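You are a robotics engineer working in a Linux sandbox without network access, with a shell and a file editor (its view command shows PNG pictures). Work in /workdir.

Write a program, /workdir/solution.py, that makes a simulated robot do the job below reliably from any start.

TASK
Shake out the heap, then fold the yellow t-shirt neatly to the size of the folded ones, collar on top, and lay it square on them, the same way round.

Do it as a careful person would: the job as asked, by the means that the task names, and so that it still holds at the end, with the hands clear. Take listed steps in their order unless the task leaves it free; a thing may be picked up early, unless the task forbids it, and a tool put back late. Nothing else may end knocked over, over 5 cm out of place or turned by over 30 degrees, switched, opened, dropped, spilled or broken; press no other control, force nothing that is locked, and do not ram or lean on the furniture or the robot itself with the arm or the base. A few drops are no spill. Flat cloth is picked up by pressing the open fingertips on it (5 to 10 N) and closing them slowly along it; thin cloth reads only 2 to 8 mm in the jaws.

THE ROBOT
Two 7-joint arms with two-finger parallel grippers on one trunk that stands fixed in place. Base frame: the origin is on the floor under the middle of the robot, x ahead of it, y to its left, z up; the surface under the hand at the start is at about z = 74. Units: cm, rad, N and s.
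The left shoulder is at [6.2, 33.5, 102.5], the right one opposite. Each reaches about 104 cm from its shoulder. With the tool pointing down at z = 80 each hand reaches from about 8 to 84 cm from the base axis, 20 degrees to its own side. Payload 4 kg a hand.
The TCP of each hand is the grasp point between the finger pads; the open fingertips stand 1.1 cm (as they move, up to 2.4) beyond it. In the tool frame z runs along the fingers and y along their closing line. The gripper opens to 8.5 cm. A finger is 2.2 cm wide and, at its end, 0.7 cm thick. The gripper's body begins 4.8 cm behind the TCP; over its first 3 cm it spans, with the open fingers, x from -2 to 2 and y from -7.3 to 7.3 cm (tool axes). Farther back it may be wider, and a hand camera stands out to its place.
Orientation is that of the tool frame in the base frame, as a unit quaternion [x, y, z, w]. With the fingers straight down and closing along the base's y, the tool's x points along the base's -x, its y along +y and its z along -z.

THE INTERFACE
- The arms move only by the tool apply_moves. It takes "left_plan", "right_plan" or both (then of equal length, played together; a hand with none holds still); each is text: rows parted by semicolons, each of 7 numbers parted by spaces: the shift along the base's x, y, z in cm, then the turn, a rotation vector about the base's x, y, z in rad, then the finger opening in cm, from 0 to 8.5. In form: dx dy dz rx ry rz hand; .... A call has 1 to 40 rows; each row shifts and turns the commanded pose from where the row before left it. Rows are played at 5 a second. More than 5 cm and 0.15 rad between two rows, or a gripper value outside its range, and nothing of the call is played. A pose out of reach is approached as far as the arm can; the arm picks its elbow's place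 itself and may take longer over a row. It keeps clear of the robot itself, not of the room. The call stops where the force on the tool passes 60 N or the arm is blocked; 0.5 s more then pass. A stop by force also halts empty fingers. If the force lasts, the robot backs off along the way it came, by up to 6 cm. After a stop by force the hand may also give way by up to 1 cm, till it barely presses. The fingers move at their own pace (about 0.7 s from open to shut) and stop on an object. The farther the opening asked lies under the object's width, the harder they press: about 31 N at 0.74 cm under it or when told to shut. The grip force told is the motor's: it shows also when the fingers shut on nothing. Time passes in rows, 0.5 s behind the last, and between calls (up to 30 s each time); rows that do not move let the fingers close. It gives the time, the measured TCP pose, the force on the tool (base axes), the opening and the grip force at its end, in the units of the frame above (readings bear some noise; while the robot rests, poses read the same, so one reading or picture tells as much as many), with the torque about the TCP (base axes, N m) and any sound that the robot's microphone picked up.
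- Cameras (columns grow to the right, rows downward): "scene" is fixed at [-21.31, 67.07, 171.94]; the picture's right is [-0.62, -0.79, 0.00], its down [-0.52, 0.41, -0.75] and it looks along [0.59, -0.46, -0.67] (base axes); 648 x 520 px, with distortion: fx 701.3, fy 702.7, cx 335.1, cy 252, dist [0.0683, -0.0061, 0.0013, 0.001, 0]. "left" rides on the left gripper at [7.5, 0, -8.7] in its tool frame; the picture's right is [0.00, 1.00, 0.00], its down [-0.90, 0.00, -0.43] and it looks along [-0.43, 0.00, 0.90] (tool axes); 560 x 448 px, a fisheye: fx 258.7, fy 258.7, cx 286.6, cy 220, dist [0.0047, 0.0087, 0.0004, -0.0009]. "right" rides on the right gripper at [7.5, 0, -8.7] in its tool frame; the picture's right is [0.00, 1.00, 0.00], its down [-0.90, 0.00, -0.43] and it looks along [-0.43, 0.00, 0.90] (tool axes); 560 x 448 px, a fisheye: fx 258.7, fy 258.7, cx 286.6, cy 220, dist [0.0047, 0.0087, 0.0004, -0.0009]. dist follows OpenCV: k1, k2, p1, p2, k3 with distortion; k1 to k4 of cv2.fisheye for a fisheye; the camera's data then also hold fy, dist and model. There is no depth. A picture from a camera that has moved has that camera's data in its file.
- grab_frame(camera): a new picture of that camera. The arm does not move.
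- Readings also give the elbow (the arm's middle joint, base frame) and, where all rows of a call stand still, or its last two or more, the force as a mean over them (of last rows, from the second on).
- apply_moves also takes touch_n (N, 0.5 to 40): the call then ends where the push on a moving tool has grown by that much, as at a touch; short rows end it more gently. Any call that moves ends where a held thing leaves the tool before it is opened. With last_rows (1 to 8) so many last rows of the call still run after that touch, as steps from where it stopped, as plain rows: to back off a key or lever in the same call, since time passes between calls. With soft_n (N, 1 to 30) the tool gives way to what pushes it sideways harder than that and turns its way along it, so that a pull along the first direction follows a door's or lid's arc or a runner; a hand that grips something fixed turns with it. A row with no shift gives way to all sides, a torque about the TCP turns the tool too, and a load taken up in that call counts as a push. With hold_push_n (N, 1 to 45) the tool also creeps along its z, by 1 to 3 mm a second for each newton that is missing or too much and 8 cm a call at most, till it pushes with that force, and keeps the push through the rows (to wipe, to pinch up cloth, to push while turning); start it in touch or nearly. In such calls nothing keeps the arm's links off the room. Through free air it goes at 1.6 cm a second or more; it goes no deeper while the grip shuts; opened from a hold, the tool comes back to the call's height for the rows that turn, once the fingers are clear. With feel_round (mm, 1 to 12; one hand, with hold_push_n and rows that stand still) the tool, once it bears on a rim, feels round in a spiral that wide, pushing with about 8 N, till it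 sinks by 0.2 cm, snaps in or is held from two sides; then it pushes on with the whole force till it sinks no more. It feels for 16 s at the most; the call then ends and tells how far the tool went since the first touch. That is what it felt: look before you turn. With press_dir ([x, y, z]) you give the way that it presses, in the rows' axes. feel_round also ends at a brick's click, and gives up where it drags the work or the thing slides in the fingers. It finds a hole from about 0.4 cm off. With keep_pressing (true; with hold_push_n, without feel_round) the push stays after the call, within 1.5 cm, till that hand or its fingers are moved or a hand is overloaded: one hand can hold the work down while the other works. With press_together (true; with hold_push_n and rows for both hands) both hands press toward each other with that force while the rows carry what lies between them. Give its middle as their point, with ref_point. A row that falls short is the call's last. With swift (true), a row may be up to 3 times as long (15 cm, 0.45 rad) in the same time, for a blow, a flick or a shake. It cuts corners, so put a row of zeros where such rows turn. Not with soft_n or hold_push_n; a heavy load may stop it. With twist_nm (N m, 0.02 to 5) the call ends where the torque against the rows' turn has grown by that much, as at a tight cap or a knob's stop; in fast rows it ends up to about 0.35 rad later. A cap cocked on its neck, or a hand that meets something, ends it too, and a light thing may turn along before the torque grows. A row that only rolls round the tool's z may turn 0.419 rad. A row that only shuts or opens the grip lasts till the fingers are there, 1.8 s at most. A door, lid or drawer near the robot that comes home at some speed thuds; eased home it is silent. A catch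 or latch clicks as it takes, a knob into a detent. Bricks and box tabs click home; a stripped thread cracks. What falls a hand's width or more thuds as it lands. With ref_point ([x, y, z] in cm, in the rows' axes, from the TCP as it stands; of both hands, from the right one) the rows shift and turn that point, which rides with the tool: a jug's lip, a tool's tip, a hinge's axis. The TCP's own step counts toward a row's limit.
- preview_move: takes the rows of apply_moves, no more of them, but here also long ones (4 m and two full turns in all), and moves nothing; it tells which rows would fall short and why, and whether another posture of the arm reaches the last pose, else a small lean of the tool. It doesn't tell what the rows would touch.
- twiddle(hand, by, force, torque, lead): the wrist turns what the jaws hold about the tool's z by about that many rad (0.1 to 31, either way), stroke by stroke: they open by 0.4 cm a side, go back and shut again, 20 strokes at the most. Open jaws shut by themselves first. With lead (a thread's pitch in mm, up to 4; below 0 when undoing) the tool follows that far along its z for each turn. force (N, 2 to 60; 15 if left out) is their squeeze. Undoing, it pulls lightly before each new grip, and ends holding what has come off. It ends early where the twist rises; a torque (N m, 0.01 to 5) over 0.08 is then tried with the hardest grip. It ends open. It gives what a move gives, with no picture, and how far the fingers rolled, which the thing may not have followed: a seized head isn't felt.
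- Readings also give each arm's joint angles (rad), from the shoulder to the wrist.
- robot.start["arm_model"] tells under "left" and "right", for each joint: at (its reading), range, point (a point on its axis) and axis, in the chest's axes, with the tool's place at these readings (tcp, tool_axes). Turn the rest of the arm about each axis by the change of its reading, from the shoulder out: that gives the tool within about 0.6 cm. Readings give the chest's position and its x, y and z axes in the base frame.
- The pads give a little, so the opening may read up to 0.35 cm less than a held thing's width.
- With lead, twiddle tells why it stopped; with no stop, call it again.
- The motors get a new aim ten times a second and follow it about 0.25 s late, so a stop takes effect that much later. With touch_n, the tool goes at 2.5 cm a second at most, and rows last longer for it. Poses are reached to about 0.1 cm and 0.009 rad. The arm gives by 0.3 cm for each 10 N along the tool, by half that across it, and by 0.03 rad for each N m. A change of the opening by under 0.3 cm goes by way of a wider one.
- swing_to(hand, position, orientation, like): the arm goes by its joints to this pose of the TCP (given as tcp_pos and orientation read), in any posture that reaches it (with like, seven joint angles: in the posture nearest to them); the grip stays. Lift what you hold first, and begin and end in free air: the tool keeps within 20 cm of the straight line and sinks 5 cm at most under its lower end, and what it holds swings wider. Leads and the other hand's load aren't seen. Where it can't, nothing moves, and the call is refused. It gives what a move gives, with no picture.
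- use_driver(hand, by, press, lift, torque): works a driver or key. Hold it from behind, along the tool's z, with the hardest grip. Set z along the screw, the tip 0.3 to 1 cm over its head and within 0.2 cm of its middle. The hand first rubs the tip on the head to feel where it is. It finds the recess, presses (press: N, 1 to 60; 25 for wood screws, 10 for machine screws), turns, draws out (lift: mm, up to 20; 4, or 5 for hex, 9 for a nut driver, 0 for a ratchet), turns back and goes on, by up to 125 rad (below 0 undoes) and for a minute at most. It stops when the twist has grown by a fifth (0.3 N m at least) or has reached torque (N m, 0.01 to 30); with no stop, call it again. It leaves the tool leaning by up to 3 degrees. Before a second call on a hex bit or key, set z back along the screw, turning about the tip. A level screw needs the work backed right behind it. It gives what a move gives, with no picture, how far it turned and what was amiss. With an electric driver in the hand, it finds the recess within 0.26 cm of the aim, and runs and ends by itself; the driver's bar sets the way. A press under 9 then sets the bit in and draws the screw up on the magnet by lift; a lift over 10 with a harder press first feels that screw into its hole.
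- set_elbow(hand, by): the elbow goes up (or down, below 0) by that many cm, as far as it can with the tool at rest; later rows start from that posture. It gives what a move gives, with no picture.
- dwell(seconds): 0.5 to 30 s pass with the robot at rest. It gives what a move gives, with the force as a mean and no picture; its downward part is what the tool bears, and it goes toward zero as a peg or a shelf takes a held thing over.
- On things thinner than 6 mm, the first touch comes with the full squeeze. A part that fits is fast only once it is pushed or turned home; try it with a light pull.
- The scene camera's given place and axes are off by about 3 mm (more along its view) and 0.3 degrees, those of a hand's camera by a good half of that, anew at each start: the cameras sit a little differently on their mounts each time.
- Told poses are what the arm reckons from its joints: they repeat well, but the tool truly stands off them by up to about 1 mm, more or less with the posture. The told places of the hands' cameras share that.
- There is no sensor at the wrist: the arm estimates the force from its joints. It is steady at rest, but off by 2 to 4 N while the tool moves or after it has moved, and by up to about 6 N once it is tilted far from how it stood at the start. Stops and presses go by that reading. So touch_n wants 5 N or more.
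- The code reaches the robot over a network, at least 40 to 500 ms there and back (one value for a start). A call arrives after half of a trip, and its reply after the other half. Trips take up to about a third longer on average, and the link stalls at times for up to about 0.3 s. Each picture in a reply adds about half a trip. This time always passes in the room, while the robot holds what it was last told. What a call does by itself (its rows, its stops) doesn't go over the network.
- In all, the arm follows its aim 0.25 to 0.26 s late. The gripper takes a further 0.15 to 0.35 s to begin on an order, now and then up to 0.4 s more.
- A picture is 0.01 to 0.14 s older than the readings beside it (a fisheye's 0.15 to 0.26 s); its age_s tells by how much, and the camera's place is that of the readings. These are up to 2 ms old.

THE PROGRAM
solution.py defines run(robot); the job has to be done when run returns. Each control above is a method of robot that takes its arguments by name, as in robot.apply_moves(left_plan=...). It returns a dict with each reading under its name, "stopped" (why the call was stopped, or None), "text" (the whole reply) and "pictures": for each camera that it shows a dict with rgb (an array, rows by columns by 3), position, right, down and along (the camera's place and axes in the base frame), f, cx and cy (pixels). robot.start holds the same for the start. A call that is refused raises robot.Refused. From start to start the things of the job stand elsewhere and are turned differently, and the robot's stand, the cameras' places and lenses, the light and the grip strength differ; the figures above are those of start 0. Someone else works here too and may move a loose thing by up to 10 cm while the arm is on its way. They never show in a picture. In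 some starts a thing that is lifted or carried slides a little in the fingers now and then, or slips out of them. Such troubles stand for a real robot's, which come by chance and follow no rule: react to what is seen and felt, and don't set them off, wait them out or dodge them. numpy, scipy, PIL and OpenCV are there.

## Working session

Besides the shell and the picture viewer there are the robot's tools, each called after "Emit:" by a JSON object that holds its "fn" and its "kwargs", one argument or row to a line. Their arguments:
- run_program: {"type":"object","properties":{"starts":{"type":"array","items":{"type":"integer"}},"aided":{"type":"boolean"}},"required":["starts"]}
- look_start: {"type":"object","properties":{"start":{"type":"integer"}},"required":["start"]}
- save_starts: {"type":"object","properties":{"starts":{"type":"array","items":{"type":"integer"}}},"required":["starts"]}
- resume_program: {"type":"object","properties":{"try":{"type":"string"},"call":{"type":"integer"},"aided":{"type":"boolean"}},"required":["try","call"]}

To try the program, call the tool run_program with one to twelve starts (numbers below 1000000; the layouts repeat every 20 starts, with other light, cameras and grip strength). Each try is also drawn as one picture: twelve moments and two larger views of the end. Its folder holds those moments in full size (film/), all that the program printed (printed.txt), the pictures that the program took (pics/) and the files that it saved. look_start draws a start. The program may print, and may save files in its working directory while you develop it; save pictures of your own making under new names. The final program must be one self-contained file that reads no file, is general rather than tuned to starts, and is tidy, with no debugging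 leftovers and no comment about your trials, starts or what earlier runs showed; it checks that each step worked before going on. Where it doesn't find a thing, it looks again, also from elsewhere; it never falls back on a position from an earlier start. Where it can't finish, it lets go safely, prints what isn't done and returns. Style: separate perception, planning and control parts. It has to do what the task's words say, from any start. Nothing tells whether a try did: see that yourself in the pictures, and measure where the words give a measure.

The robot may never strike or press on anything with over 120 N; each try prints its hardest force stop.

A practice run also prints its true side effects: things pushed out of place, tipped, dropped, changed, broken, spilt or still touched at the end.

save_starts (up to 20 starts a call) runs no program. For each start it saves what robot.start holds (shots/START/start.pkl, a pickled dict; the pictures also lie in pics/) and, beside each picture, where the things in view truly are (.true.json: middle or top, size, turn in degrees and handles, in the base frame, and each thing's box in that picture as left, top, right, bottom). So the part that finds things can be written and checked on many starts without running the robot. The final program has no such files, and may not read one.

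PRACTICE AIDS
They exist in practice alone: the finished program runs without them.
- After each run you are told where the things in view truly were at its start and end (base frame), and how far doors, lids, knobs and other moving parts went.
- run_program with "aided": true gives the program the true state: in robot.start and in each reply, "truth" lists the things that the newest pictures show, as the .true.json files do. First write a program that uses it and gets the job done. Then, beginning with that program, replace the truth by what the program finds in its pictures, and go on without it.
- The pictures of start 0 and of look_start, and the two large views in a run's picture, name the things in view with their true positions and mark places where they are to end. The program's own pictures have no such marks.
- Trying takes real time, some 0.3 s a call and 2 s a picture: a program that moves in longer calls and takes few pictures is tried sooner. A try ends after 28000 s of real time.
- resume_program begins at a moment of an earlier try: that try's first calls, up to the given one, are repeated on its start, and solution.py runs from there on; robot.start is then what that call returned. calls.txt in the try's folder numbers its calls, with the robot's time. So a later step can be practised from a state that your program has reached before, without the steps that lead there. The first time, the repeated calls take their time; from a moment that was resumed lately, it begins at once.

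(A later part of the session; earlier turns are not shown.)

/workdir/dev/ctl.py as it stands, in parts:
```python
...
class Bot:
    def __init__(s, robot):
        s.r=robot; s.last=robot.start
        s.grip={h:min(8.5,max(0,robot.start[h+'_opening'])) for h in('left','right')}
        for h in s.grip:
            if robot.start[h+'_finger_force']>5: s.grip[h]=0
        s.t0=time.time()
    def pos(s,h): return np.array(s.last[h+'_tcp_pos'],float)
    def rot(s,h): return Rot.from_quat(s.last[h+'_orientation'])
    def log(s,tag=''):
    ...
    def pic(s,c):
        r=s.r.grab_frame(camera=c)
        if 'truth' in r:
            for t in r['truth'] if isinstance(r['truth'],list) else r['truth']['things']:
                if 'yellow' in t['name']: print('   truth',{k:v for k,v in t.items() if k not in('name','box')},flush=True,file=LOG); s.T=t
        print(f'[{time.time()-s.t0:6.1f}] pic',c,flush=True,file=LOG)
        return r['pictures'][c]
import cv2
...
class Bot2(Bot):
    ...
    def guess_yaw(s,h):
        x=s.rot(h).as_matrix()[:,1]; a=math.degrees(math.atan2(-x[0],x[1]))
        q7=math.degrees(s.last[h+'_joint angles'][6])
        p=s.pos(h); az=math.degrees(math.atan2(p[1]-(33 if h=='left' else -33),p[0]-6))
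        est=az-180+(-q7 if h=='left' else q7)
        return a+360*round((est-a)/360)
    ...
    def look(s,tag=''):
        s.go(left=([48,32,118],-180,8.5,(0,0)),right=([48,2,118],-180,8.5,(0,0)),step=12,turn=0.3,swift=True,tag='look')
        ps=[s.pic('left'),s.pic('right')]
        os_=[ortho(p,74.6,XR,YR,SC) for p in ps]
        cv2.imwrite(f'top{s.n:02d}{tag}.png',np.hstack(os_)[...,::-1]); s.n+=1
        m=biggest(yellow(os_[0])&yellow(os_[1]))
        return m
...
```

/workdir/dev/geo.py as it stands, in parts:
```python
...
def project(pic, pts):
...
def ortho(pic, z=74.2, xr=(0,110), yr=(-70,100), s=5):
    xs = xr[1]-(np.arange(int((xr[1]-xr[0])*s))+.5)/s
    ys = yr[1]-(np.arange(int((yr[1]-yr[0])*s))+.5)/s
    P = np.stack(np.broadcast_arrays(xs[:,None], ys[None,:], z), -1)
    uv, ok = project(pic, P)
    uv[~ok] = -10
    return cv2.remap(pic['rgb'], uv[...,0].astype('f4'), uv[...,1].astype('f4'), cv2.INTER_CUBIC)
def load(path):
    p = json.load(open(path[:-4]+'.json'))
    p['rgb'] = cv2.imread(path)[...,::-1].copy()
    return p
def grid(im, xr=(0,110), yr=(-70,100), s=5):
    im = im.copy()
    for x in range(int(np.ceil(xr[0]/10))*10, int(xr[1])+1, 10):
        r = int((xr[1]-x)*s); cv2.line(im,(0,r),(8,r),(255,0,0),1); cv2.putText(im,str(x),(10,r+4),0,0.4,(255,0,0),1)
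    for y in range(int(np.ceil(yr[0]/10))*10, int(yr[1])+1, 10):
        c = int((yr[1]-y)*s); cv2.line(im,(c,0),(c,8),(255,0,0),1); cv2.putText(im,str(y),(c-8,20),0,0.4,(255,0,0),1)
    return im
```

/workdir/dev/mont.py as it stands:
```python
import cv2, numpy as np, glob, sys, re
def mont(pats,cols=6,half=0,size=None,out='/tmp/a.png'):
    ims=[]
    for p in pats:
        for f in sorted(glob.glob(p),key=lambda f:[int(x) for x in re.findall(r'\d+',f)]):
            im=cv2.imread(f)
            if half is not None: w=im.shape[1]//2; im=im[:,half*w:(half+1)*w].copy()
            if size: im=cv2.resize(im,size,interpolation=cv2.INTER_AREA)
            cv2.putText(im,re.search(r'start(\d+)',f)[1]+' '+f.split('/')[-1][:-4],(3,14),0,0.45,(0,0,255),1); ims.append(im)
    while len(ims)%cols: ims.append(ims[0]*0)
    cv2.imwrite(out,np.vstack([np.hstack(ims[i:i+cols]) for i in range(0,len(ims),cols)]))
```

```bash
cd /workdir; python3 -c "
import sys; sys.path.insert(0,'dev')
from mont import *
mont(['runs/004_*/top01.png'],cols=4)"; cut -c1-220 runs/004_start3/log.txt | grep -v truth; for s in 0 2 3 5; do grep -A1 close runs/004_start$s/log.txt | cut -c1-200; done
```

```text
[   2.6 t=3.4] go l:[45.01, 35.06, 99.95] F[-0.2, -0.4, 0.9] o8.51 g0.1 r:[44.99, -4.92, 100.08] F[-2.3, -1.3, 1.5] o8.51 g0.0 
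[   4.0 t=5.4] above l:[39.49, 20.93, 88.39] F[0.5, 0.2, 1.5] o4.0 g0.1 r:[47.84, 6.47, 88.36] F[-1.2, -1.4, 0.9] o4.0 g0.1 
[  14.3 t=7.1] down l:[39.54, 20.86, 76.46] F[-4.6, -0.9, 12.3] o4.03 g1.6 r:[47.96, 6.63, 76.69] F[-0.6, -2.1, 9.4] o4.03 g1.0 
[  41.1 t=10.0] close l:[39.64, 20.77, 76.64] F[-1.6, -2.0, 5.8] o0.32 g41.8 r:[47.93, 6.64, 76.76] F[-2.4, -1.3, 7.2] o0.23 g42.0 
[  75.0 t=13.2] go l:[51.83, 34.23, 111.67] F[-0.1, -0.1, -0.7] o0.32 g41.5 r:[51.82, -2.14, 111.55] F[-2.8, -0.9, -1.3] o0.23 g41.9 
[  84.0 t=14.4] shake l:[51.89, 34.29, 111.58] F[0.8, 0.1, -1.7] o0.32 g42.0 r:[51.8, -2.11, 111.43] F[-2.7, -2.5, 0.1] o0.23 g41.8 
[ 126.3 t=19.5] go l:[28.14, 36.33, 78.09] F[-0.4, -5.0, 1.6] o0.32 g41.9 r:[28.1, -4.39, 78.14] F[-1.0, 2.5, 0.8] o0.23 g41.7 
[ 138.0 t=21.1] open l:[28.04, 36.47, 78.13] F[-0.1, -0.4, 0.2] o3.53 g0.1 r:[27.94, -4.59, 78.17] F[-1.9, -1.8, 0.2] o3.53 g0.2 
[ 145.3 t=22.6] up l:[27.9, 36.4, 90.17] F[0.5, -1.0, -0.2] o3.53 g0.0 r:[27.98, -4.55, 90.12] F[-0.3, -0.3, -0.7] o3.53 g0.1 
[ 150.2 t=25.3] look l:[47.96, 31.99, 117.96] F[-1.7, 1.2, -0.5] o8.51 g0.1 r:[48.03, 2.03, 118.07] F[-2.6, -3.1, 1.5] o8.51 g0.0 
[ 153.1] pic left
[ 155.0] pic right
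[ 157.5 t=27.9] above l:[51.81, 29.07, 88.4] F[-1.2, -0.6, 0.2] o3.04 g0.1 r:[50.37, 3.8, 88.31] F[-1.2, -0.6, -0.1] o3.01 g0.1 
[ 161.1 t=29.6] down l:[51.92, 29.1, 76.55] F[0.8, 0.3, 5.7] o3.04 g0.3 r:[50.41, 3.87, 76.57] F[-1.3, -1.5, 4.2] o3.01 g0.1 
[ 221.8 t=37.7] close l:[51.89, 29.05, 76.62] F[-2.0, 2.1, 6.7] o0.29 g42.2 r:[50.32, 3.91, 76.62] F[-2.6, -1.7, 5.7] o0.4 g5.2 
[ 254.1 t=42.8] go l:[32.42, 34.07, 117.8] F[0.8, -1.4, -1.5] o0.23 g41.9 r:[57.55, 33.98, 117.94] F[-2.9, -1.7, -0.7] o0.23 g42.1 
[ 256.1] pic scene
[ 274.3 t=46.4] go l:[32.39, 5.38, 87.46] F[-1.5, -0.7, 1.4] o0.23 g41.6 r:[57.49, 3.98, 85.85] F[-1.5, -0.4, 0.8] o0.23 g41.5 
[ 281.2 t=47.8] open l:[32.4, 5.39, 87.47] F[-1.0, 0.1, 1.3] o3.56 g0.1 r:[57.51, 3.98, 85.95] F[-2.7, -1.4, 1.2] o3.53 g0.1 
[ 281.9 t=48.7] up l:[32.4, 4.86, 88.06] F[0.4, -0.7, -1.2] o3.56 g0.0 r:[57.51, 2.41, 87.37] F[-3.3, -1.8, 0.4] o3.53 g0.1 
[ 284.9 t=51.0] look l:[48.01, 32.0, 118.04] F[-1.2, -1.2, 0.8] o8.51 g0.0 r:[48.0, 2.1, 118.14] F[-1.6, -1.2, 0.8] o8.48 g0.1 
[ 286.1] pic left
[ 287.1] pic right
[  92.9 t=15.9] close l:[39.64, 20.76, 76.6] F[-0.1, -2.2, 7.3] o0.29 g30.9 r:[47.85, 6.77, 76.83] F[1.6, 3.1, 11.3] o0.65 g3.0 
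[ 124.2 t=19.3] go l:[51.81, 34.21, 111.67] F[-1.1, -0.8, -1.1] o0.29 g30.8 r:[51.89, -2.2, 111.32] F[0.3, -1.0, 1.1] o0.31 g30.4 
--
[ 258.4 t=46.5] close l:[52.72, 26.83, 76.61] F[-2.4, 0.0, 7.2] o0.79 g4.4 r:[52.1, 1.4, 76.56] F[-1.0, -0.5, 6.9] o0.31 g30.3 
[ 291.6 t=52.5] go l:[32.32, 33.99, 117.79] F[0.9, -0.6, -1.6] o0.31 g27.5 r:[57.63, 33.91, 117.88] F[0.1, 0.4, 1.2] o0.31 g31.0 
[  32.6 t=8.9] close l:[39.59, 20.8, 76.66] F[-0.1, -0.7, 8.9] o0.32 g38.8 r:[47.92, 6.67, 76.85] F[-0.5, -0.1, 6.8] o0.45 g6.1 
[  57.3 t=11.5] go l:[51.94, 34.23, 111.66] F[-0.1, -1.2, 0.0] o0.29 g38.1 r:[51.87, -2.13, 111.63] F[-1.2, -0.8, -0.7] o0.4 g4.2 
--
[ 146.3 t=30.9] close l:[53.1, 26.96, 76.66] F[-2.4, 0.5, 8.0] o0.32 g39.1 r:[52.4, 1.88, 76.62] F[-1.8, -1.0, 4.7] o0.4 g38.2 
[ 187.7 t=36.9] go l:[32.52, 34.09, 117.74] F[0.9, 0.5, -0.1] o0.32 g38.9 r:[57.56, 33.73, 117.86] F[-0.6, -2.3, -0.3] o0.35 g39.1 
[  41.1 t=10.0] close l:[39.64, 20.77, 76.64] F[-1.6, -2.0, 5.8] o0.32 g41.8 r:[47.93, 6.64, 76.76] F[-2.4, -1.3, 7.2] o0.23 g42.0 
[  75.0 t=13.2] go l:[51.83, 34.23, 111.67] F[-0.1, -0.1, -0.7] o0.32 g41.5 r:[51.82, -2.14, 111.55] F[-2.8, -0.9, -1.3] o0.23 g41.9 
--
[ 221.8 t=37.7] close l:[51.89, 29.05, 76.62] F[-2.0, 2.1, 6.7] o0.29 g42.2 r:[50.32, 3.91, 76.62] F[-2.6, -1.7, 5.7] o0.4 g5.2 
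[ 254.1 t=42.8] go l:[32.42, 34.07, 117.8] F[0.8, -1.4, -1.5] o0.23 g41.9 r:[57.55, 33.98, 117.94] F[-2.9, -1.7, -0.7] o0.23 g42.1 
[  27.9 t=7.9] close l:[39.63, 20.81, 76.64] F[0.1, 0.5, 8.7] o0.27 g37.9 r:[47.9, 6.57, 76.82] F[-2.0, 2.6, 4.2] o0.41 g5.3 
[  46.7 t=10.5] go l:[51.86, 34.18, 111.66] F[0.8, 0.2, -0.8] o0.27 g37.5 r:[51.87, -2.12, 111.67] F[0.3, 0.8, -4.5] o0.24 g38.1 
--
[ 140.0 t=28.7] close l:[54.44, 27.17, 76.66] F[-0.4, 0.8, 7.0] o0.24 g38.0 r:[51.75, 1.85, 76.59] F[-0.2, 0.0, 0.9] o0.24 g38.0 
[ 175.6 t=33.9] go l:[32.3, 34.01, 117.68] F[0.4, 0.3, 1.2] o0.24 g37.4 r:[57.7, 34.02, 117.8] F[-1.6, 1.2, -1.3] o0.24 g38.3 
```

View /tmp/a.png

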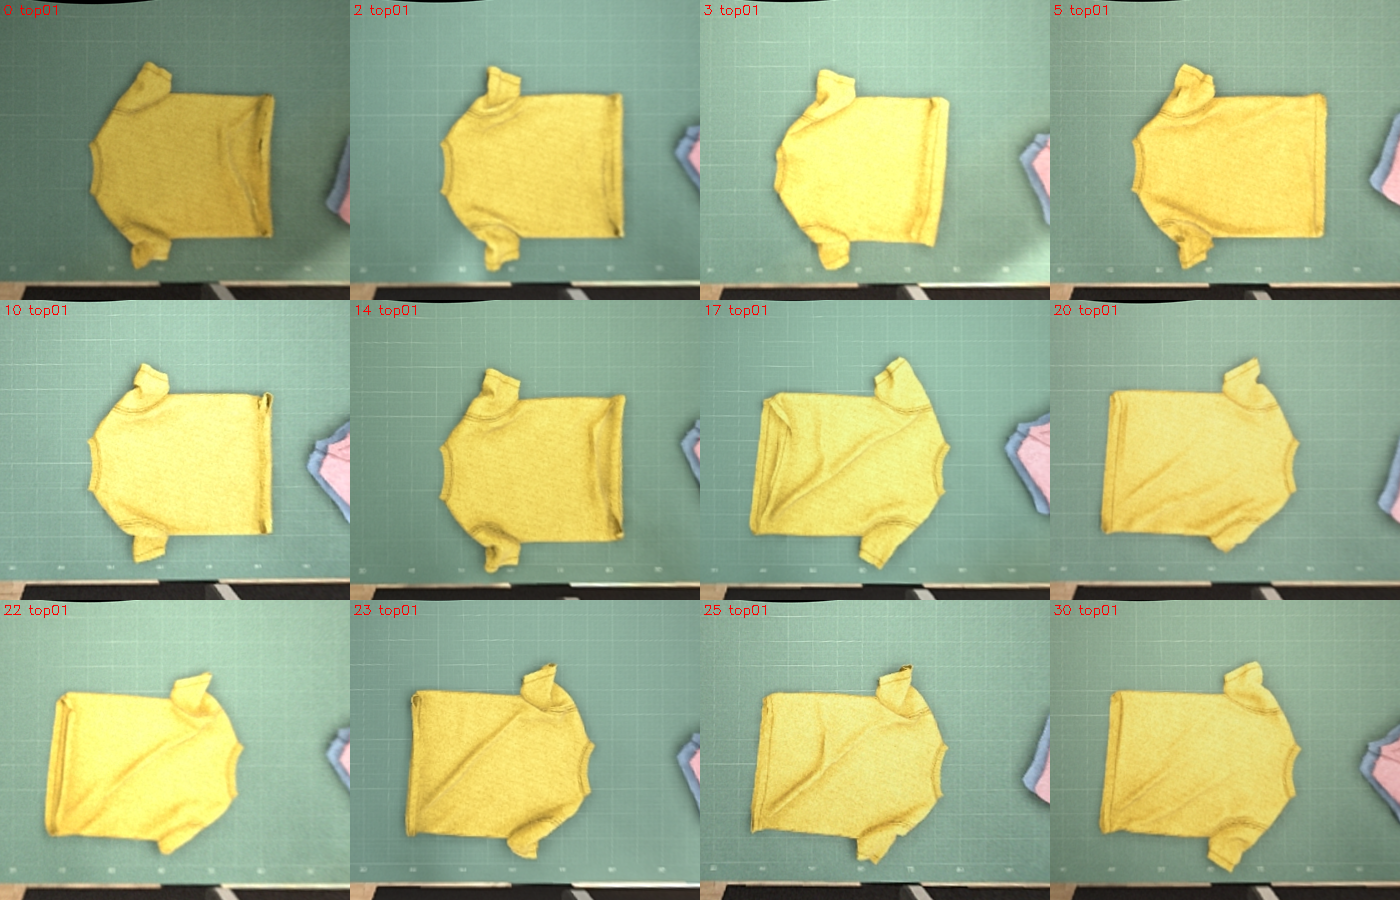

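```bash
cd /workdir; grep -h "stopped\|row" runs/004_start*/log.txt | cut -c150-600; python3 - <<'E'
import cv2, numpy as np,glob
a=cv2.imread('runs/004_start0/film/11_65s.png') if 0 else None
fs=[sorted(glob.glob(f'runs/004_start{s}/film/*'))[k] for s,k in((2,11),(2,9),(23,9))]
print(fs)
cv2.imwrite('/tmp/a.png',np.hstack([cv2.imread(f) for f in fs]))
E
grep -v truth runs/004_start23/log.txt | tail -8 | cut -c1-200
```

```text
['runs/004_start2/film/11_47s.png', 'runs/004_start2/film/09_37s.png', 'runs/004_start23/film/09_33s.png']
[ 173.2 t=33.2] go l:[57.79, -4.0, 118.69] F[1.5, 2.0, 1.0] o0.36 g24.7 r:[32.33, -4.05, 118.71] F[0.7, -2.0, 0.2] o0.4 g24.6 
[ 175.5] pic scene
[ 204.0 t=37.0] go l:[57.71, 36.06, 77.2] F[0.2, -0.1, 1.3] o0.36 g24.7 r:[32.2, 35.94, 77.17] F[0.3, -2.5, 0.7] o0.36 g25.2 
[ 212.3 t=38.5] open l:[57.71, 36.04, 77.22] F[0.4, 0.9, 0.5] o3.49 g0.1 r:[32.18, 35.93, 77.29] F[-0.2, -1.4, 3.2] o3.49 g0.0 
[ 220.8 t=40.1] up l:[57.74, 37.64, 89.27] F[0.3, 1.0, 0.0] o3.49 g0.0 r:[32.18, 37.38, 89.18] F[1.1, -2.8, -0.8] o3.49 g0.0 
[ 223.1 t=42.5] look l:[47.98, 31.91, 118.02] F[-0.5, 0.5, 1.5] o8.53 g0.0 r:[47.95, 2.03, 118.01] F[-2.3, -1.2, -1.2] o8.53 g0.1 
[ 224.2] pic left
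[ 225.2] pic right
```

View /tmp/a.png

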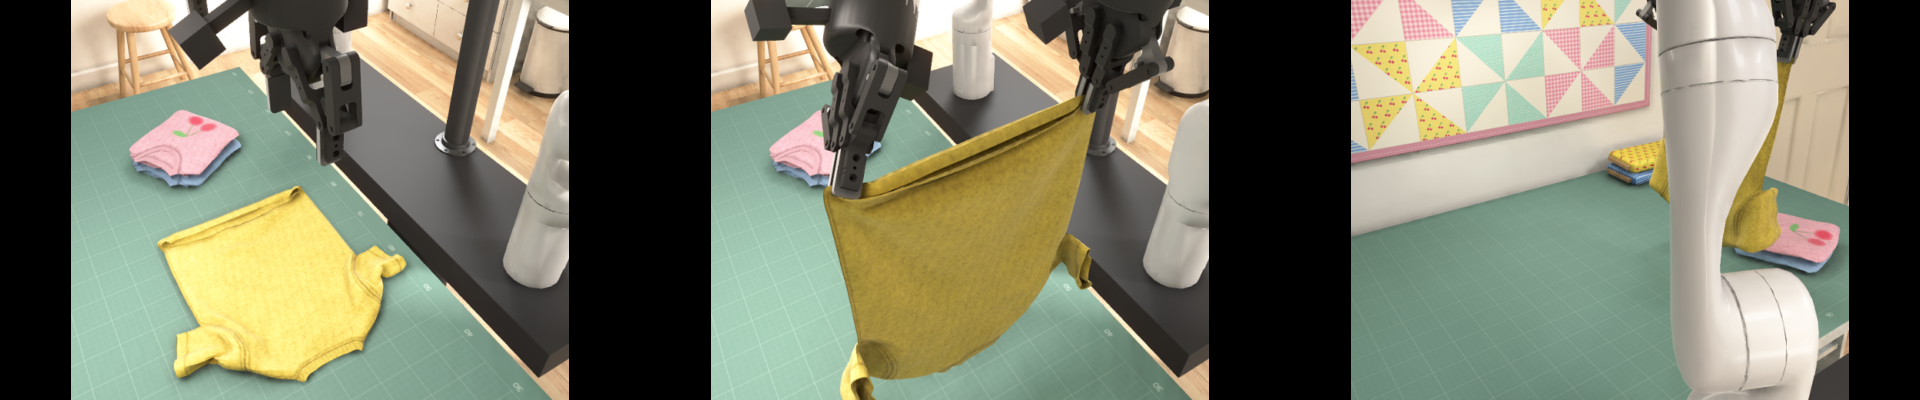

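```bash
cd /workdir/dev; python3 - <<'E'
from geo import *
import glob
ims=[]
for s in (5,17,30):
    f=sorted(glob.glob(f'../runs/004_start{s}/pics/*_left.png'))[-1]
    ims.append(grid(ortho(load(f),74.4,(20,70),(-10,45),10),(20,70),(-10,45),10))
p=load('../shots/9/pics/000_right.png')
cv2.imwrite('/tmp/a.png',np.hstack(ims+[grid(ortho(p,78,(33,58),(-34,-14),20),(33,58),(-34,-14),20)])[...,::-1])
# colour statistics
import pickle
for i in range(0,20):
    out=[]
    for c in ('left','right'):
        p=load(f'../shots/{i}/pics/000_{c}.png'); o=ortho(p,78,(41,49),(10,17),5).reshape(-1,3); m=ortho(p,74,(24,32),(0,30),5).reshape(-1,3)
        out+=[np.percentile(o,10,0).astype(int),np.percentile(o,90,0).astype(int),np.median(m,0).astype(int)]
    t=json.load(open(f'../shots/{i}/pics/000_right.true.json'))['things'][1]['centre']
    out.append(np.median(ortho(p,78,(t[0]-4,t[0]+4),(t[1]-4,t[1]+4),5).reshape(-1,3),0).astype(int))
    print(i,*out)
E
```

```text
0 [129 108  44] [213 187  82] [ 99 121  99] [177 112  64] [235 208 101] [119 142 120] [221 158 152]
1 [149 125  51] [255 239 124] [145 181 164] [198 156  62] [255 255 173] [160 190 169] [254 223 225]
2 [101  86  30] [232 208  94] [114 146 130] [162 105  58] [250 247 143] [129 166 150] [241 196 205]
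3 [180 153  60] [255 255 165] [147 177 152] [187 148  71] [255 255 179] [152 180 156] [254 215 212]
4 [141 112  38] [249 239 140] [135 169 153] [168 151  71] [226 225 127] [122 161 152] [226 192 207]
5 [141 114  44] [252 220 102] [142 172 150] [182 125  67] [255 252 148] [155 187 161] [254 210 206]
6 [145  78  48] [255 247 129] [144 172 149] [191 153  63] [250 231 134] [139 159 136] [236 171 168]
7 [154 128  49] [229 224 136] [126 157 141] [229 199  87] [255 255 194] [172 215 191] [255 240 241]
8 [166 137  62] [255 235 128] [151 180 168] [202 167  72] [251 244 155] [159 193 172] [251 216 218]
9 [130  96  23] [250 212  98] [110 134 108] [151 126  51] [224 192  82] [105 127 104] [235 216 210]
10 [223 194  87] [255 255 183] [153 191 172] [194 143  81] [255 255 207] [164 207 186] [255 247 251]
11 [160 129  45] [255 254 159] [143 179 157] [215 183  79] [255 255 172] [157 193 166] [254 223 219]
12 [109  57  31] [232 183  73] [124 145 121] [154 127  53] [246 218 105] [122 148 125] [255 236 229]
13 [149 116  39] [255 230  93] [0 0 0] [172 141  58] [254 230 113] [143 174 150] [251 200 199]
14 [184 161  66] [255 255 146] [143 179 155] [178 125  69] [243 230 125] [123 151 130] [233 179 179]
15 [205 170  68] [255 254 174] [152 186 162] [197 155  59] [255 255 222] [172 199 170] [255 209 201]
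16 [199 158  64] [255 255 181] [158 183 169] [196 178  85] [237 249 215] [153 200 193] [230 219 238]
17 [134 117  43] [240 232 126] [133 170 153] [187 126  67] [250 244 160] [157 188 166] [251 208 209]
18 [155 117  40] [255 252 141] [151 181 160] [230 191  86] [255 255 159] [168 202 183] [254 224 231]
19 [119  66  35] [226 211 105] [126 157 135] [234 193  82] [255 255 210] [193 232 196] [254 250 242]
```

View /tmp/a.png

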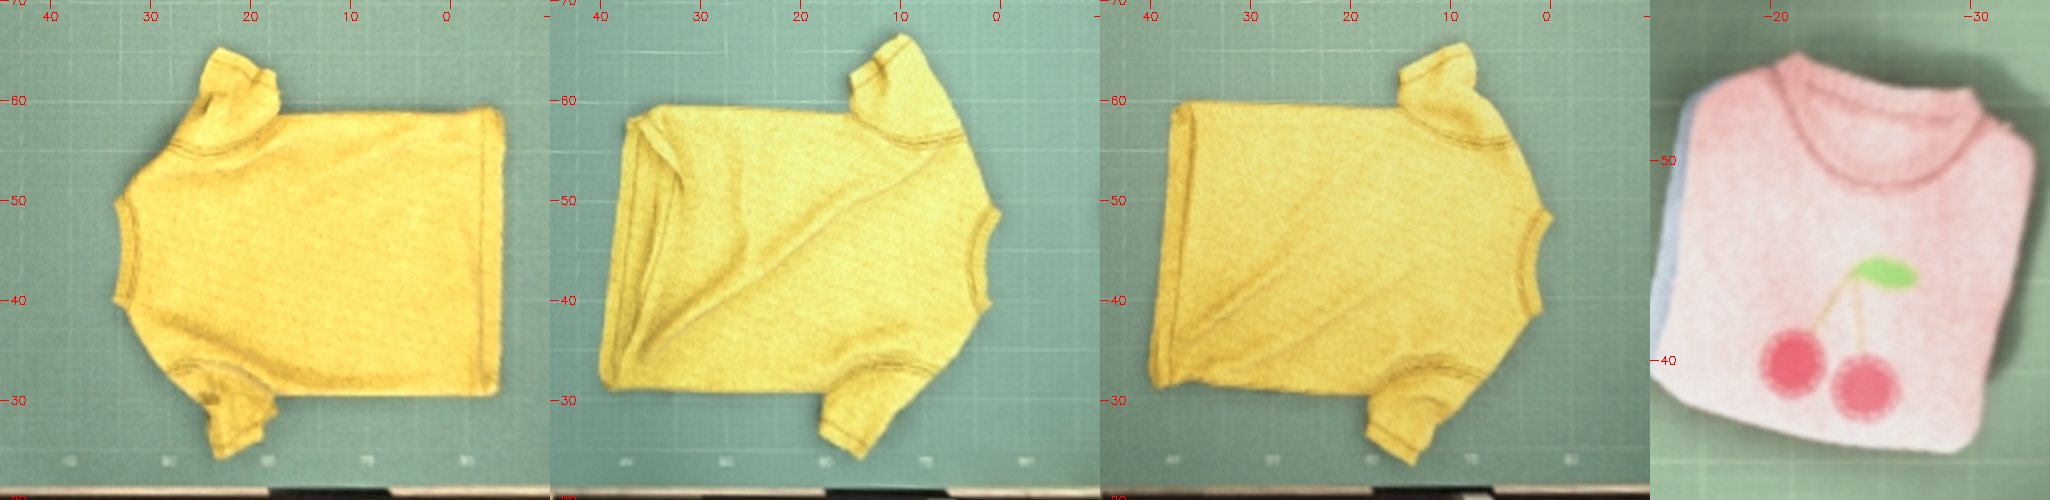

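```bash
cd /workdir; cat > dev/core.py <<'E'
import math, time, os
from dataclasses import dataclass, replace
import cv2
import numpy as np
from scipy.spatial.transform import Rotation
from geo import project
LOG=open('log.txt','a'); T0=time.time()
def log(*a): print(f'[{time.time()-T0:5.0f}]',*a,file=LOG,flush=True)
HANDS=('left','right')
SHOULDER={'left':np.array([6.,33.]),'right':np.array([6.,-33.])}
TABLE=74.0
def unit(v): return np.asarray(v,float)/max(np.linalg.norm(v),1e-9)
def heading(deg): return np.array([math.cos(math.radians(deg)),math.sin(math.radians(deg))])
def bearing(v): return math.degrees(math.atan2(v[1],v[0]))
def perp(v): return np.array([-v[1],v[0]])
def near_angle(a,ref,period=360): return a+period*round((ref-a)/period)
def reach_of(w): return math.sqrt(5.715**2-(w/2-0.5)**2)-3.21
TIP=reach_of(0)

# ---------------- perception
SC=5; XR=(21,86); YR=(-56,62)
def to_xy(r,c): return np.stack([XR[1]-(np.asarray(r)+.5)/SC,YR[1]-(np.asarray(c)+.5)/SC],-1)
def to_px(p): p=np.asarray(p); return np.stack([(YR[1]-p[...,1])*SC-.5,(XR[1]-p[...,0])*SC-.5],-1)
GRID=to_xy(*np.mgrid[:(XR[1]-XR[0])*SC,:(YR[1]-YR[0])*SC])
def top_view(pic,z):
    uv,ok=project(pic,np.dstack([GRID,np.full(GRID.shape[:2],z)])); uv[~ok]=-10
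    return cv2.remap(pic['rgb'],uv.astype('f4'),None,cv2.INTER_LINEAR)
def disc(r): return cv2.getStructuringElement(cv2.MORPH_ELLIPSE,(2*r+1,2*r+1))
def biggest(m):
    cs,_=cv2.findContours(m.astype('u1'),cv2.RETR_EXTERNAL,cv2.CHAIN_APPROX_NONE)
    out=np.zeros(m.shape,'u1')
    if cs: cv2.drawContours(out,[max(cs,key=cv2.contourArea)],-1,1,-1)
    return out>0
def colours(view):
    f=cv2.GaussianBlur(view,(0,0),0.8).astype('f4')+4
    R,G,B=f[...,0],f[...,1],f[...,2]
    a,b=np.log(R/G),np.log(B/G)
    green=(G>70)&(a<-0.05)&(b<0.03)
    a=a-np.median(a[green]); b=b-np.median(b[green])
    yellow=((a-b>0.4)&(b<-0.15)&(a>0.06))|((G>240)&(R>0.94*G)&(np.minimum(R,G)-B>25))
    red=(a>0.62)&(b>-0.3)
    return yellow&(R>35),red&(R>70)
def cloth_mask(view):
    y,r=colours(view)
    m=cv2.morphologyEx(y.astype('u1'),cv2.MORPH_OPEN,disc(1))
    m=m|(r&(cv2.dilate(m,disc(10))>0))
    return biggest(cv2.morphologyEx(m,cv2.MORPH_CLOSE,disc(2)))
def outline(m):
    c=max(cv2.findContours(m.astype('u1'),cv2.RETR_EXTERNAL,cv2.CHAIN_APPROX_NONE)[0],key=len)[:,0]
    return to_xy(c[:,1],c[:,0])
HALF=[(0,.9),(5,0),(11.7,4.7),(22,11),(18,16),(14.3,16),(14.3,39)]
SHAPE=np.array(HALF+[(-u,v) for u,v in HALF[:0:-1]])
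@dataclass
class Frame:
    origin: np.ndarray
    angle: float          # bearing from collar to hem
    @property
    def v(s): return heading(s.angle)
    @property
    def u(s): return perp(s.v)
    def world(s,uv): uv=np.asarray(uv,float); return s.origin+uv[...,:1]*s.u+uv[...,1:]*s.v
    def local(s,p): d=np.asarray(p)-s.origin; return np.stack([d@s.u,d@s.v],-1)
def fit_shirt(mask):
    k=2; small=cv2.resize(mask.astype('f4'),None,fx=k/SC,fy=k/SC,interpolation=cv2.INTER_AREA); n=30*k
    small=cv2.copyMakeBorder(small,n,n,n,n,cv2.BORDER_CONSTANT); best=(-1,)
    for ang in range(0,360,3):
        P=Frame(np.zeros(2),ang).world(SHAPE-[0,19]); K=np.zeros((2*n+1,2*n+1),'f4')
        cv2.fillPoly(K,[np.round((n-P[:,::-1]*k)*16).astype('i4')],1,shift=4)
        _,v,_,(c,r)=cv2.minMaxLoc(cv2.matchTemplate(small,K,cv2.TM_CCORR))
        iou=v/(K.sum()+small.sum()-v)
        if iou>best[0]: best=(iou,ang,np.array([XR[1]-(r+.5)/k,YR[1]-(c+.5)/k]))
    iou,ang,c=best; F=Frame(c-19*heading(ang),ang); O=outline(mask)
    for _ in range(3):
        L=F.local(O); lines=[]
        for sg in(1,-1):
            q=L[(abs(L[:,0]-sg*14.3)<2.5)&(L[:,1]>19)&(L[:,1]<34)]
            if len(q)>30: lines.append(np.polyfit(q[:,1],q[:,0]-sg*14.3,1))
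        if not lines: break
        sl,off=np.mean(lines,0); top=L[abs(L[:,0]-off)<7,1]
        F=Frame(F.world([off,np.percentile(top[top<15],8) if (top<15).any() else 0]),F.angle+math.degrees(math.atan(sl)))
    return F,iou
def fit_box(mask,angle,span=12):
    """rectangle nearest to the outline; returns Frame at its centre and (width,length)"""
    O=outline(mask); best=None
    for a in np.arange(angle-span,angle+span+.1,.5):
        L=Frame(np.zeros(2),a).local(O); lo,hi=np.percentile(L,8,0),np.percentile(L,92,0)
        for _ in range(3):
            d=np.abs(np.c_[L-lo,hi-L]); side=d.argmin(1)
            e=[np.median(L[side==i,i%2]) if (side==i).any() else (lo,hi)[i//2][i%2] for i in range(4)]
            lo,hi=np.array(e[:2]),np.array(e[2:])
        cost=np.minimum(d.min(1),1.0).mean()
        if best is None or cost<best[0]: best=(cost,a,lo,hi)
    _,a,lo,hi=best
    return Frame(Frame(np.zeros(2),a).world((lo+hi)/2),a),hi-lo

# ---------------- control
@dataclass
class Pose:
    tip: np.ndarray
    yaw: float
    lean: np.ndarray=(0.,0.)
    def __post_init__(s): s.tip=np.array(s.tip,float); s.lean=np.array(s.lean,float)
    def rotation(s):
        return Rotation.from_rotvec([s.lean[1],-s.lean[0],0],degrees=True)*Rotation.from_euler('yz',[180,s.yaw],degrees=True)
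    def tcp(s): return s.tip-TIP*s.rotation().as_matrix()[:,2]
    def shifted(s,dx=0,dy=0,dz=0): return replace(s,tip=s.tip+[dx,dy,dz])
    def towards(s,o,f): return Pose(s.tip+f*(o.tip-s.tip),s.yaw+f*(o.yaw-s.yaw),s.lean+f*(o.lean-s.lean))
def easy_yaw(hand,point,closing,turn=0):
    return near_angle(bearing(closing)-90,bearing(point[:2]-SHOULDER[hand])-180-turn/2,180)
class Arms:
    def __init__(s,robot):
        s.robot=robot; s.reading=robot.start
        s.grip={h:0. if s.reading[h+'_finger_force']>10 else min(8.5,s.reading[h+'_opening']) for h in HANDS}
        s.n=0
    def pose(s,h):
        r=Rotation.from_quat(s.reading[h+'_orientation']); z=r.as_matrix()[:,2]
        tip=np.array(s.reading[h+'_tcp_pos'])+TIP*z
        lean=unit(z[:2])*math.degrees(math.atan2(np.hypot(*z[:2]),-z[2]))
        yaw=-(Pose(tip,0,lean).rotation().inv()*r).as_rotvec(degrees=True)[2]
        roll=math.degrees(s.reading[h+'_joint angles'][6])*(-1 if h=='left' else 1)
        return Pose(tip,near_angle(yaw,bearing(tip[:2]-SHOULDER[h])-180+roll),lean)
    def play(s,rows,tag='',**kw):
        plans={h+'_plan':'; '.join(' '.join(f'{v:.4f}' for v in r) for r in rs) for h,rs in rows.items()}
        s.reading=l=s.robot.apply_moves(**plans,**kw)
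        for h,rs in rows.items(): s.grip[h]=rs[-1][6]
        log(f"t={l['t']:.1f} {tag} n={len(rs)}",*[f"{h[0]}:{np.round(s.pose(h).tip,1).tolist()} F{l[h+'_force']} o{l[h+'_opening']} g{l[h+'_finger_force']}" for h in rows],l['stopped'] or '')
        extra=[x for x in l['text'].split('\n') if not x.startswith(('t:','left_','right_','chest','left joints','right joints'))]
        if extra and not l['stopped']: log('   TEXT',extra)
    def follow(s,paths,step=4.8,swift=False,grip=None,tag='',**kw):
        paths={h:p if isinstance(p,list) else [p] for h,p in paths.items()}
        turn=0.3 if swift else 0.14
        chain={h:[s.pose(h)] for h in paths}
        for goals in zip(*paths.values()):
            n=1
            for h,g in zip(paths,goals):
                a=chain[h][-1]
                n=max(n,math.ceil(np.linalg.norm(g.tcp()-a.tcp())/step),math.ceil(math.radians(math.hypot(g.yaw-a.yaw,np.linalg.norm(g.lean-a.lean)))/turn))
            for h,g in zip(paths,goals):
                a=chain[h][-1]; chain[h]+=[a.towards(g,(i+1)/n) for i in range(n)]
        rows={h:[[*(b.tcp()-a.tcp()),*(b.rotation()*a.rotation().inv()).as_rotvec(),s.grip[h] if grip is None else grip] for a,b in zip(c,c[1:])] for h,c in chain.items()}
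        if swift: kw['swift']=True
        N=len(rows[h])
        for i in range(0,N,40):
            s.play({h:r[i:i+40] for h,r in rows.items()},tag,**kw)
            if s.reading['stopped']: break
        miss=max(np.linalg.norm(s.pose(h).tip-p[-1].tip) for h,p in paths.items())
        if miss>1: log('   MISS',round(miss,1))
        return miss
    def travel(s,poses,grip=None,tag='travel'): return s.follow(poses,step=11,swift=True,grip=grip,tag=tag)
    def picture(s,c):
        r=s.robot.grab_frame(camera=c)
        for t in r.get('truth',[]):
            if 'yellow' in t['name']: s.T=t; log('   truth',{k:v for k,v in t.items() if k not in('name','box')})
        return r['pictures'][c]
    def look(s,centre=(45,15),z=TABLE+.4,height=42,tag='',gap=13):
        s.travel({h:Pose([centre[0]+1,centre[1]+sg*gap,TABLE+height],-180) for h,sg in zip(HANDS,(1,-1))},grip=8.5,tag='look')
        s.pics=[s.picture(h) for h in HANDS]; s.views=[top_view(p,z) for p in s.pics]
        m=biggest(cloth_mask(s.views[0])&cloth_mask(s.views[1]))
        c,r=to_px(np.array(centre,float)).astype(int)
        cv2.imwrite(f'top{s.n:02d}{tag}.png',np.hstack([np.pad(v,((200,200),(200,200),(0,0)))[r+50:r+350,c+40:c+360] for v in s.views])[...,::-1]); s.n+=1
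        return m
    def pinch(s,grasps,w=3.,keep={},push=7,clear=1.0):
        """grasps: hand -> Pose whose tip is on the cloth's surface"""
        def at(p,dz): return p.shifted(dz=dz+1.1*math.sin(math.radians(np.linalg.norm(p.lean)))+reach_of(w)-TIP)
        s.travel({h:at(p,12) for h,p in grasps.items()},grip=w,tag='above')
        s.follow({h:at(p,clear) for h,p in grasps.items()},step=3.5,tag='down')
        n=4
        s.play({h:[[0,0,0,0,0,0,w]]*5+[[*(keep.get(h,np.zeros(2))/n),0,0,0,0,w*(1-(i+1)/n)] for i in range(n)]+[[0,0,0,0,0,0,0]] for h in grasps},'close',hold_push_n=push)
    def release(s,hands,away={},w=3.,up=11):
        s.play({h:[[0,0,0.15,0,0,0,w]]+[[0,0,0,0,0,0,w]]*2 for h in hands},'open')
        s.follow({h:[s.pose(h).shifted(*away.get(h,(0,0)),0.7),s.pose(h).shifted(*away.get(h,(0,0)),up)] for h in hands},tag='up')
E
cat > solution.py <<'E'
import sys, os
sys.path.insert(0,'/workdir/dev')
from core import *
STARTS=[0,2,3,5,10,14,17,20,22,23,25,30]
A=np.array
def P(xy,z,yaw,lean=(0,0)): return Pose([*xy,z],yaw,lean)
def edge_grasp(h,edge,out,V,lean=(0,0),turn=0,z=TABLE+.3):
    """V0: across the edge, both fingers move; V1: across, inner finger stays; V2: along the edge"""
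    if V==2: p=edge-1.2*out; return P(p,z,easy_yaw(h,p,perp(out),turn),lean),np.zeros(2)
    p=edge-(1.0 if V==0 else 0.7)*out
    return P(p,z,easy_yaw(h,p,out,turn),lean),(-1.5*out if V==1 else np.zeros(2))
def take(a,G,**kw): a.pinch({h:g[0] for h,g in G.items()},keep={h:g[1] for h,g in G.items()},**kw)
def arc(a,ends,rise,leans=None,n=8):
    paths={}
    for h,e in ends.items():
        s=a.pose(h); r=np.linalg.norm(e[:2]-s.tip[:2])/2; paths[h]=[]
        g=Pose(e,s.yaw,s.lean if leans is None else leans[h])
        for t in np.linspace(0,math.pi,n+1)[1:]:
            paths[h].append(s.towards(g,(1-math.cos(t))/2).shifted(dz=rise*r*math.sin(t)))
    a.follow(paths,tag='arc')
def run(robot):
    a=Arms(robot); st=int(os.getcwd().split('start')[-1]); k=STARTS.index(st); V=k%3; TR=k//3
    pile=[t for t in robot.start['truth'] if 'pink' in t['name']][0]
    a.travel({'left':Pose([45,35,100],-180),'right':Pose([45,-5,100],-180)})
    a.pinch({'left':P([39.5,21],74.6,-180),'right':P([47.8,6.5],74.6,-180)},w=4)
    a.follow({'left':[Pose([52,34,110],-180,(10,0)),Pose([60,36,105],-180,(10,0)),Pose([28,36,75.5],-180)],'right':[Pose([52,-2,110],-180,(10,0)),Pose([60,-4,105],-180,(10,0)),Pose([28,-4,75.5],-180)]})
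    a.release(HANDS)
    a.look()
    C=A(a.T['own_corners'])[:,:2]; R,L=sorted(C[:2],key=lambda p:p[1]); u=unit(L-R); n=-perp(u)
    take(a,{'left':edge_grasp('left',L-1.3*u,n,V,turn=90),'right':edge_grasp('right',R+1.3*u,n,V,turn=90)})
    d=np.linalg.norm(a.pose('left').tip-a.pose('right').tip)/2+(0.8 if V==2 else 0); y0={h:a.pose(h).yaw+90-bearing(u) for h in HANDS}
    def pair(c,ang,z,lean,d=d,y0=y0): return {h:P(A(c)+sg*d*heading(ang),z,y0[h]+ang-90,l) for h,sg,l in zip(HANDS,(1,-1),lean)}
    def go(*ps,**kw): return a.follow({h:[p[h] for p in ps] for h in HANDS},**kw)
    Z=((0,0),(0,0))
    go(pair([48,15],90,115,((15,0),(15,10))),pair([45,20],135,117,((5,-10),(30,30))),pair([44,36],180,116,((0,-10),(35,45))))
    go(pair([44,4],180,82,Z),pair([44,-2],180,76,Z),pair([44,-4.5],180,74.8,Z))
    a.release(HANDS,away={h:(0,-2) for h in HANDS})
    m=a.look(tag='flat'); F,iou=fit_shirt(m); log('fit',F,iou)
    HW=8.6
    for sg in (1,-1):
        Lc=F.local(GRID[m]); O=F.local(outline(m)); out=sg*F.u
        S=Lc[(sg*Lc[:,0]>13)&(Lc[:,1]<24)]; far=S[np.argmax((S-[sg*13,10])@unit([sg,.35]))]; sl=S[np.linalg.norm(S-far,axis=1)<3.5].mean(0)
        hv=np.percentile(Lc[(sg*Lc[:,0]>10),1],99.5)-2
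        eu=np.max(sg*O[abs(O[:,1]-hv)<1,0]); su=np.max(sg*O[abs(O[:,1]-sl[1])<.7,0])
        take(a,{'left':edge_grasp('left',F.world([sg*su,sl[1]]),out,V),'right':edge_grasp('right',F.world([sg*eu,hv]),out,V)})
        ends={}
        for h,e,v in(('left',su,sl[1]),('right',eu,hv)):
            held=e-(2.0 if V<2 else 1.8)
            ends[h]=A([*F.world([sg*(2*HW-held+0.3),v]),TABLE+(1.3 if h=='left' else 1.0)])
        arc(a,ends,0.8)
        a.release(HANDS,away={h:-1.5*out for h in HANDS})
    m=a.look(tag='strip'); B,size=fit_box(m,F.angle); log('strip',B,size)
    O=B.local(outline(m)); top=O[:,1].min(); hem=size[1]/2
    lean={'left':-15*B.u,'right':15*B.u}; SG={'left':1,'right':-1}
    PC=A(pile['centre'][:2]); c=heading(pile['yaw']+90); PZ=78.05
    def onpile(s,z,d,y0,tilt=0): return {h:P(PC+s*c+SG[h]*d*perp(c),z,y0[h],-SG[h]*15*perp(c)+tilt*c) for h in HANDS}
    def carry(hang):
        now={h:a.pose(h) for h in HANDS}; v=now['left'].tip-now['right'].tip; d=np.linalg.norm(v)/2
        y0={h:now[h].yaw+bearing(perp(c))-bearing(v) for h in HANDS}; mid=(now['left'].tip+now['right'].tip)[:2]/2
        up={h:replace(now[h].shifted(*((B.origin-mid)*(.7 if hang<30 else 1.3)),hang+3),lean=now[h].lean+((0,0) if hang<30 else (10,15))) for h in HANDS}
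        half={h:P(A([48,2])+SG[h]*d*heading(45),PZ+hang+4,now[h].yaw+45-bearing(v),-SG[h]*15*heading(45)+[10,0]) for h in HANDS}
        go(up,half,tag='lift'); return d,y0
    turn=90+bearing(c)
    if TR==2:
        take(a,{h:edge_grasp(h,B.world([SG[h]*6.8,top+2.2]),-B.v,min(V,1),lean[h]+(0,0),turn) for h in HANDS})
        d,y0=carry(36); Lh=hem-top-3.5
        go(onpile(11,PZ+Lh+2,d,y0,15),onpile(8,PZ+Lh-1,d,y0,15),onpile(-10,PZ+18,d,y0),onpile(-8,PZ+14,d,y0),onpile(3,PZ+5,d,y0),onpile(6.5,PZ+1.8,d,y0),step=3.5,tag='lay')
        a.release(HANDS,away={h:1.5*c for h in HANDS})
    else:
        take(a,{h:edge_grasp(h,B.world([SG[h]*6.5,hem]),B.v,min(V,1),lean[h]) for h in HANDS})
        arc(a,{h:A([*B.world([SG[h]*6.5,top+4.0]),TABLE+1.6]) for h in HANDS},0.7,leans={h:lean[h]+[0,-SG[h]*12] for h in HANDS})
        a.release(HANDS,away={h:-1.5*B.v for h in HANDS})
        m=a.look(tag='bundle',centre=(45,20),height=32); B,size=fit_box(m,B.angle); log('bundle',B,size)
        O=B.local(outline(m)); top=O[:,1].min(); end=size[1]/2; Ln=end-top
        if TR==0:
            take(a,{h:edge_grasp(h,B.world([SG[h]*6.3,top+2.7]),-B.v,min(V,1),lean[h],turn,z=75) for h in HANDS},w=4)
            d,y0=carry(Ln); r=Ln-4.5
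            go(onpile(-12,PZ+r+2,d,y0),*[onpile(-11+(r+1.5)*math.sin(t)**1.3,PZ+1.3+(r-1.5)*math.cos(t)**1.3,d,y0) for t in np.linspace(0,math.pi/2-1e-6,7)],tag='lay')
            a.release(HANDS,away={h:1.5*c for h in HANDS})
        else:
            if TR==1: take(a,{h:edge_grasp(h,B.world([SG[h]*6.3,end]),B.v,min(V,1),lean[h],turn,z=75) for h in HANDS},w=4)
            else: take(a,{h:edge_grasp(h,B.world([SG[h]*size[0]/2,end-2.5]),SG[h]*B.u,min(V,1),(0,-SG[h]*18),turn,z=75) for h in HANDS},w=3.5)
            d,y0=carry(Ln); r=Ln-2
            go(onpile(12,PZ+r+2,d,y0),*[onpile(11-(r+1)*math.sin(t)**1.3,PZ+1.3+(r-1.5)*math.cos(t)**1.3,d,y0) for t in np.linspace(0,math.pi/2-1e-6,7)],tag='lay')
            a.release(HANDS,away={h:-1.5*c for h in HANDS})
    a.look(centre=PC,z=79,height=34,tag='end')
E
```

```text
(no output)
```

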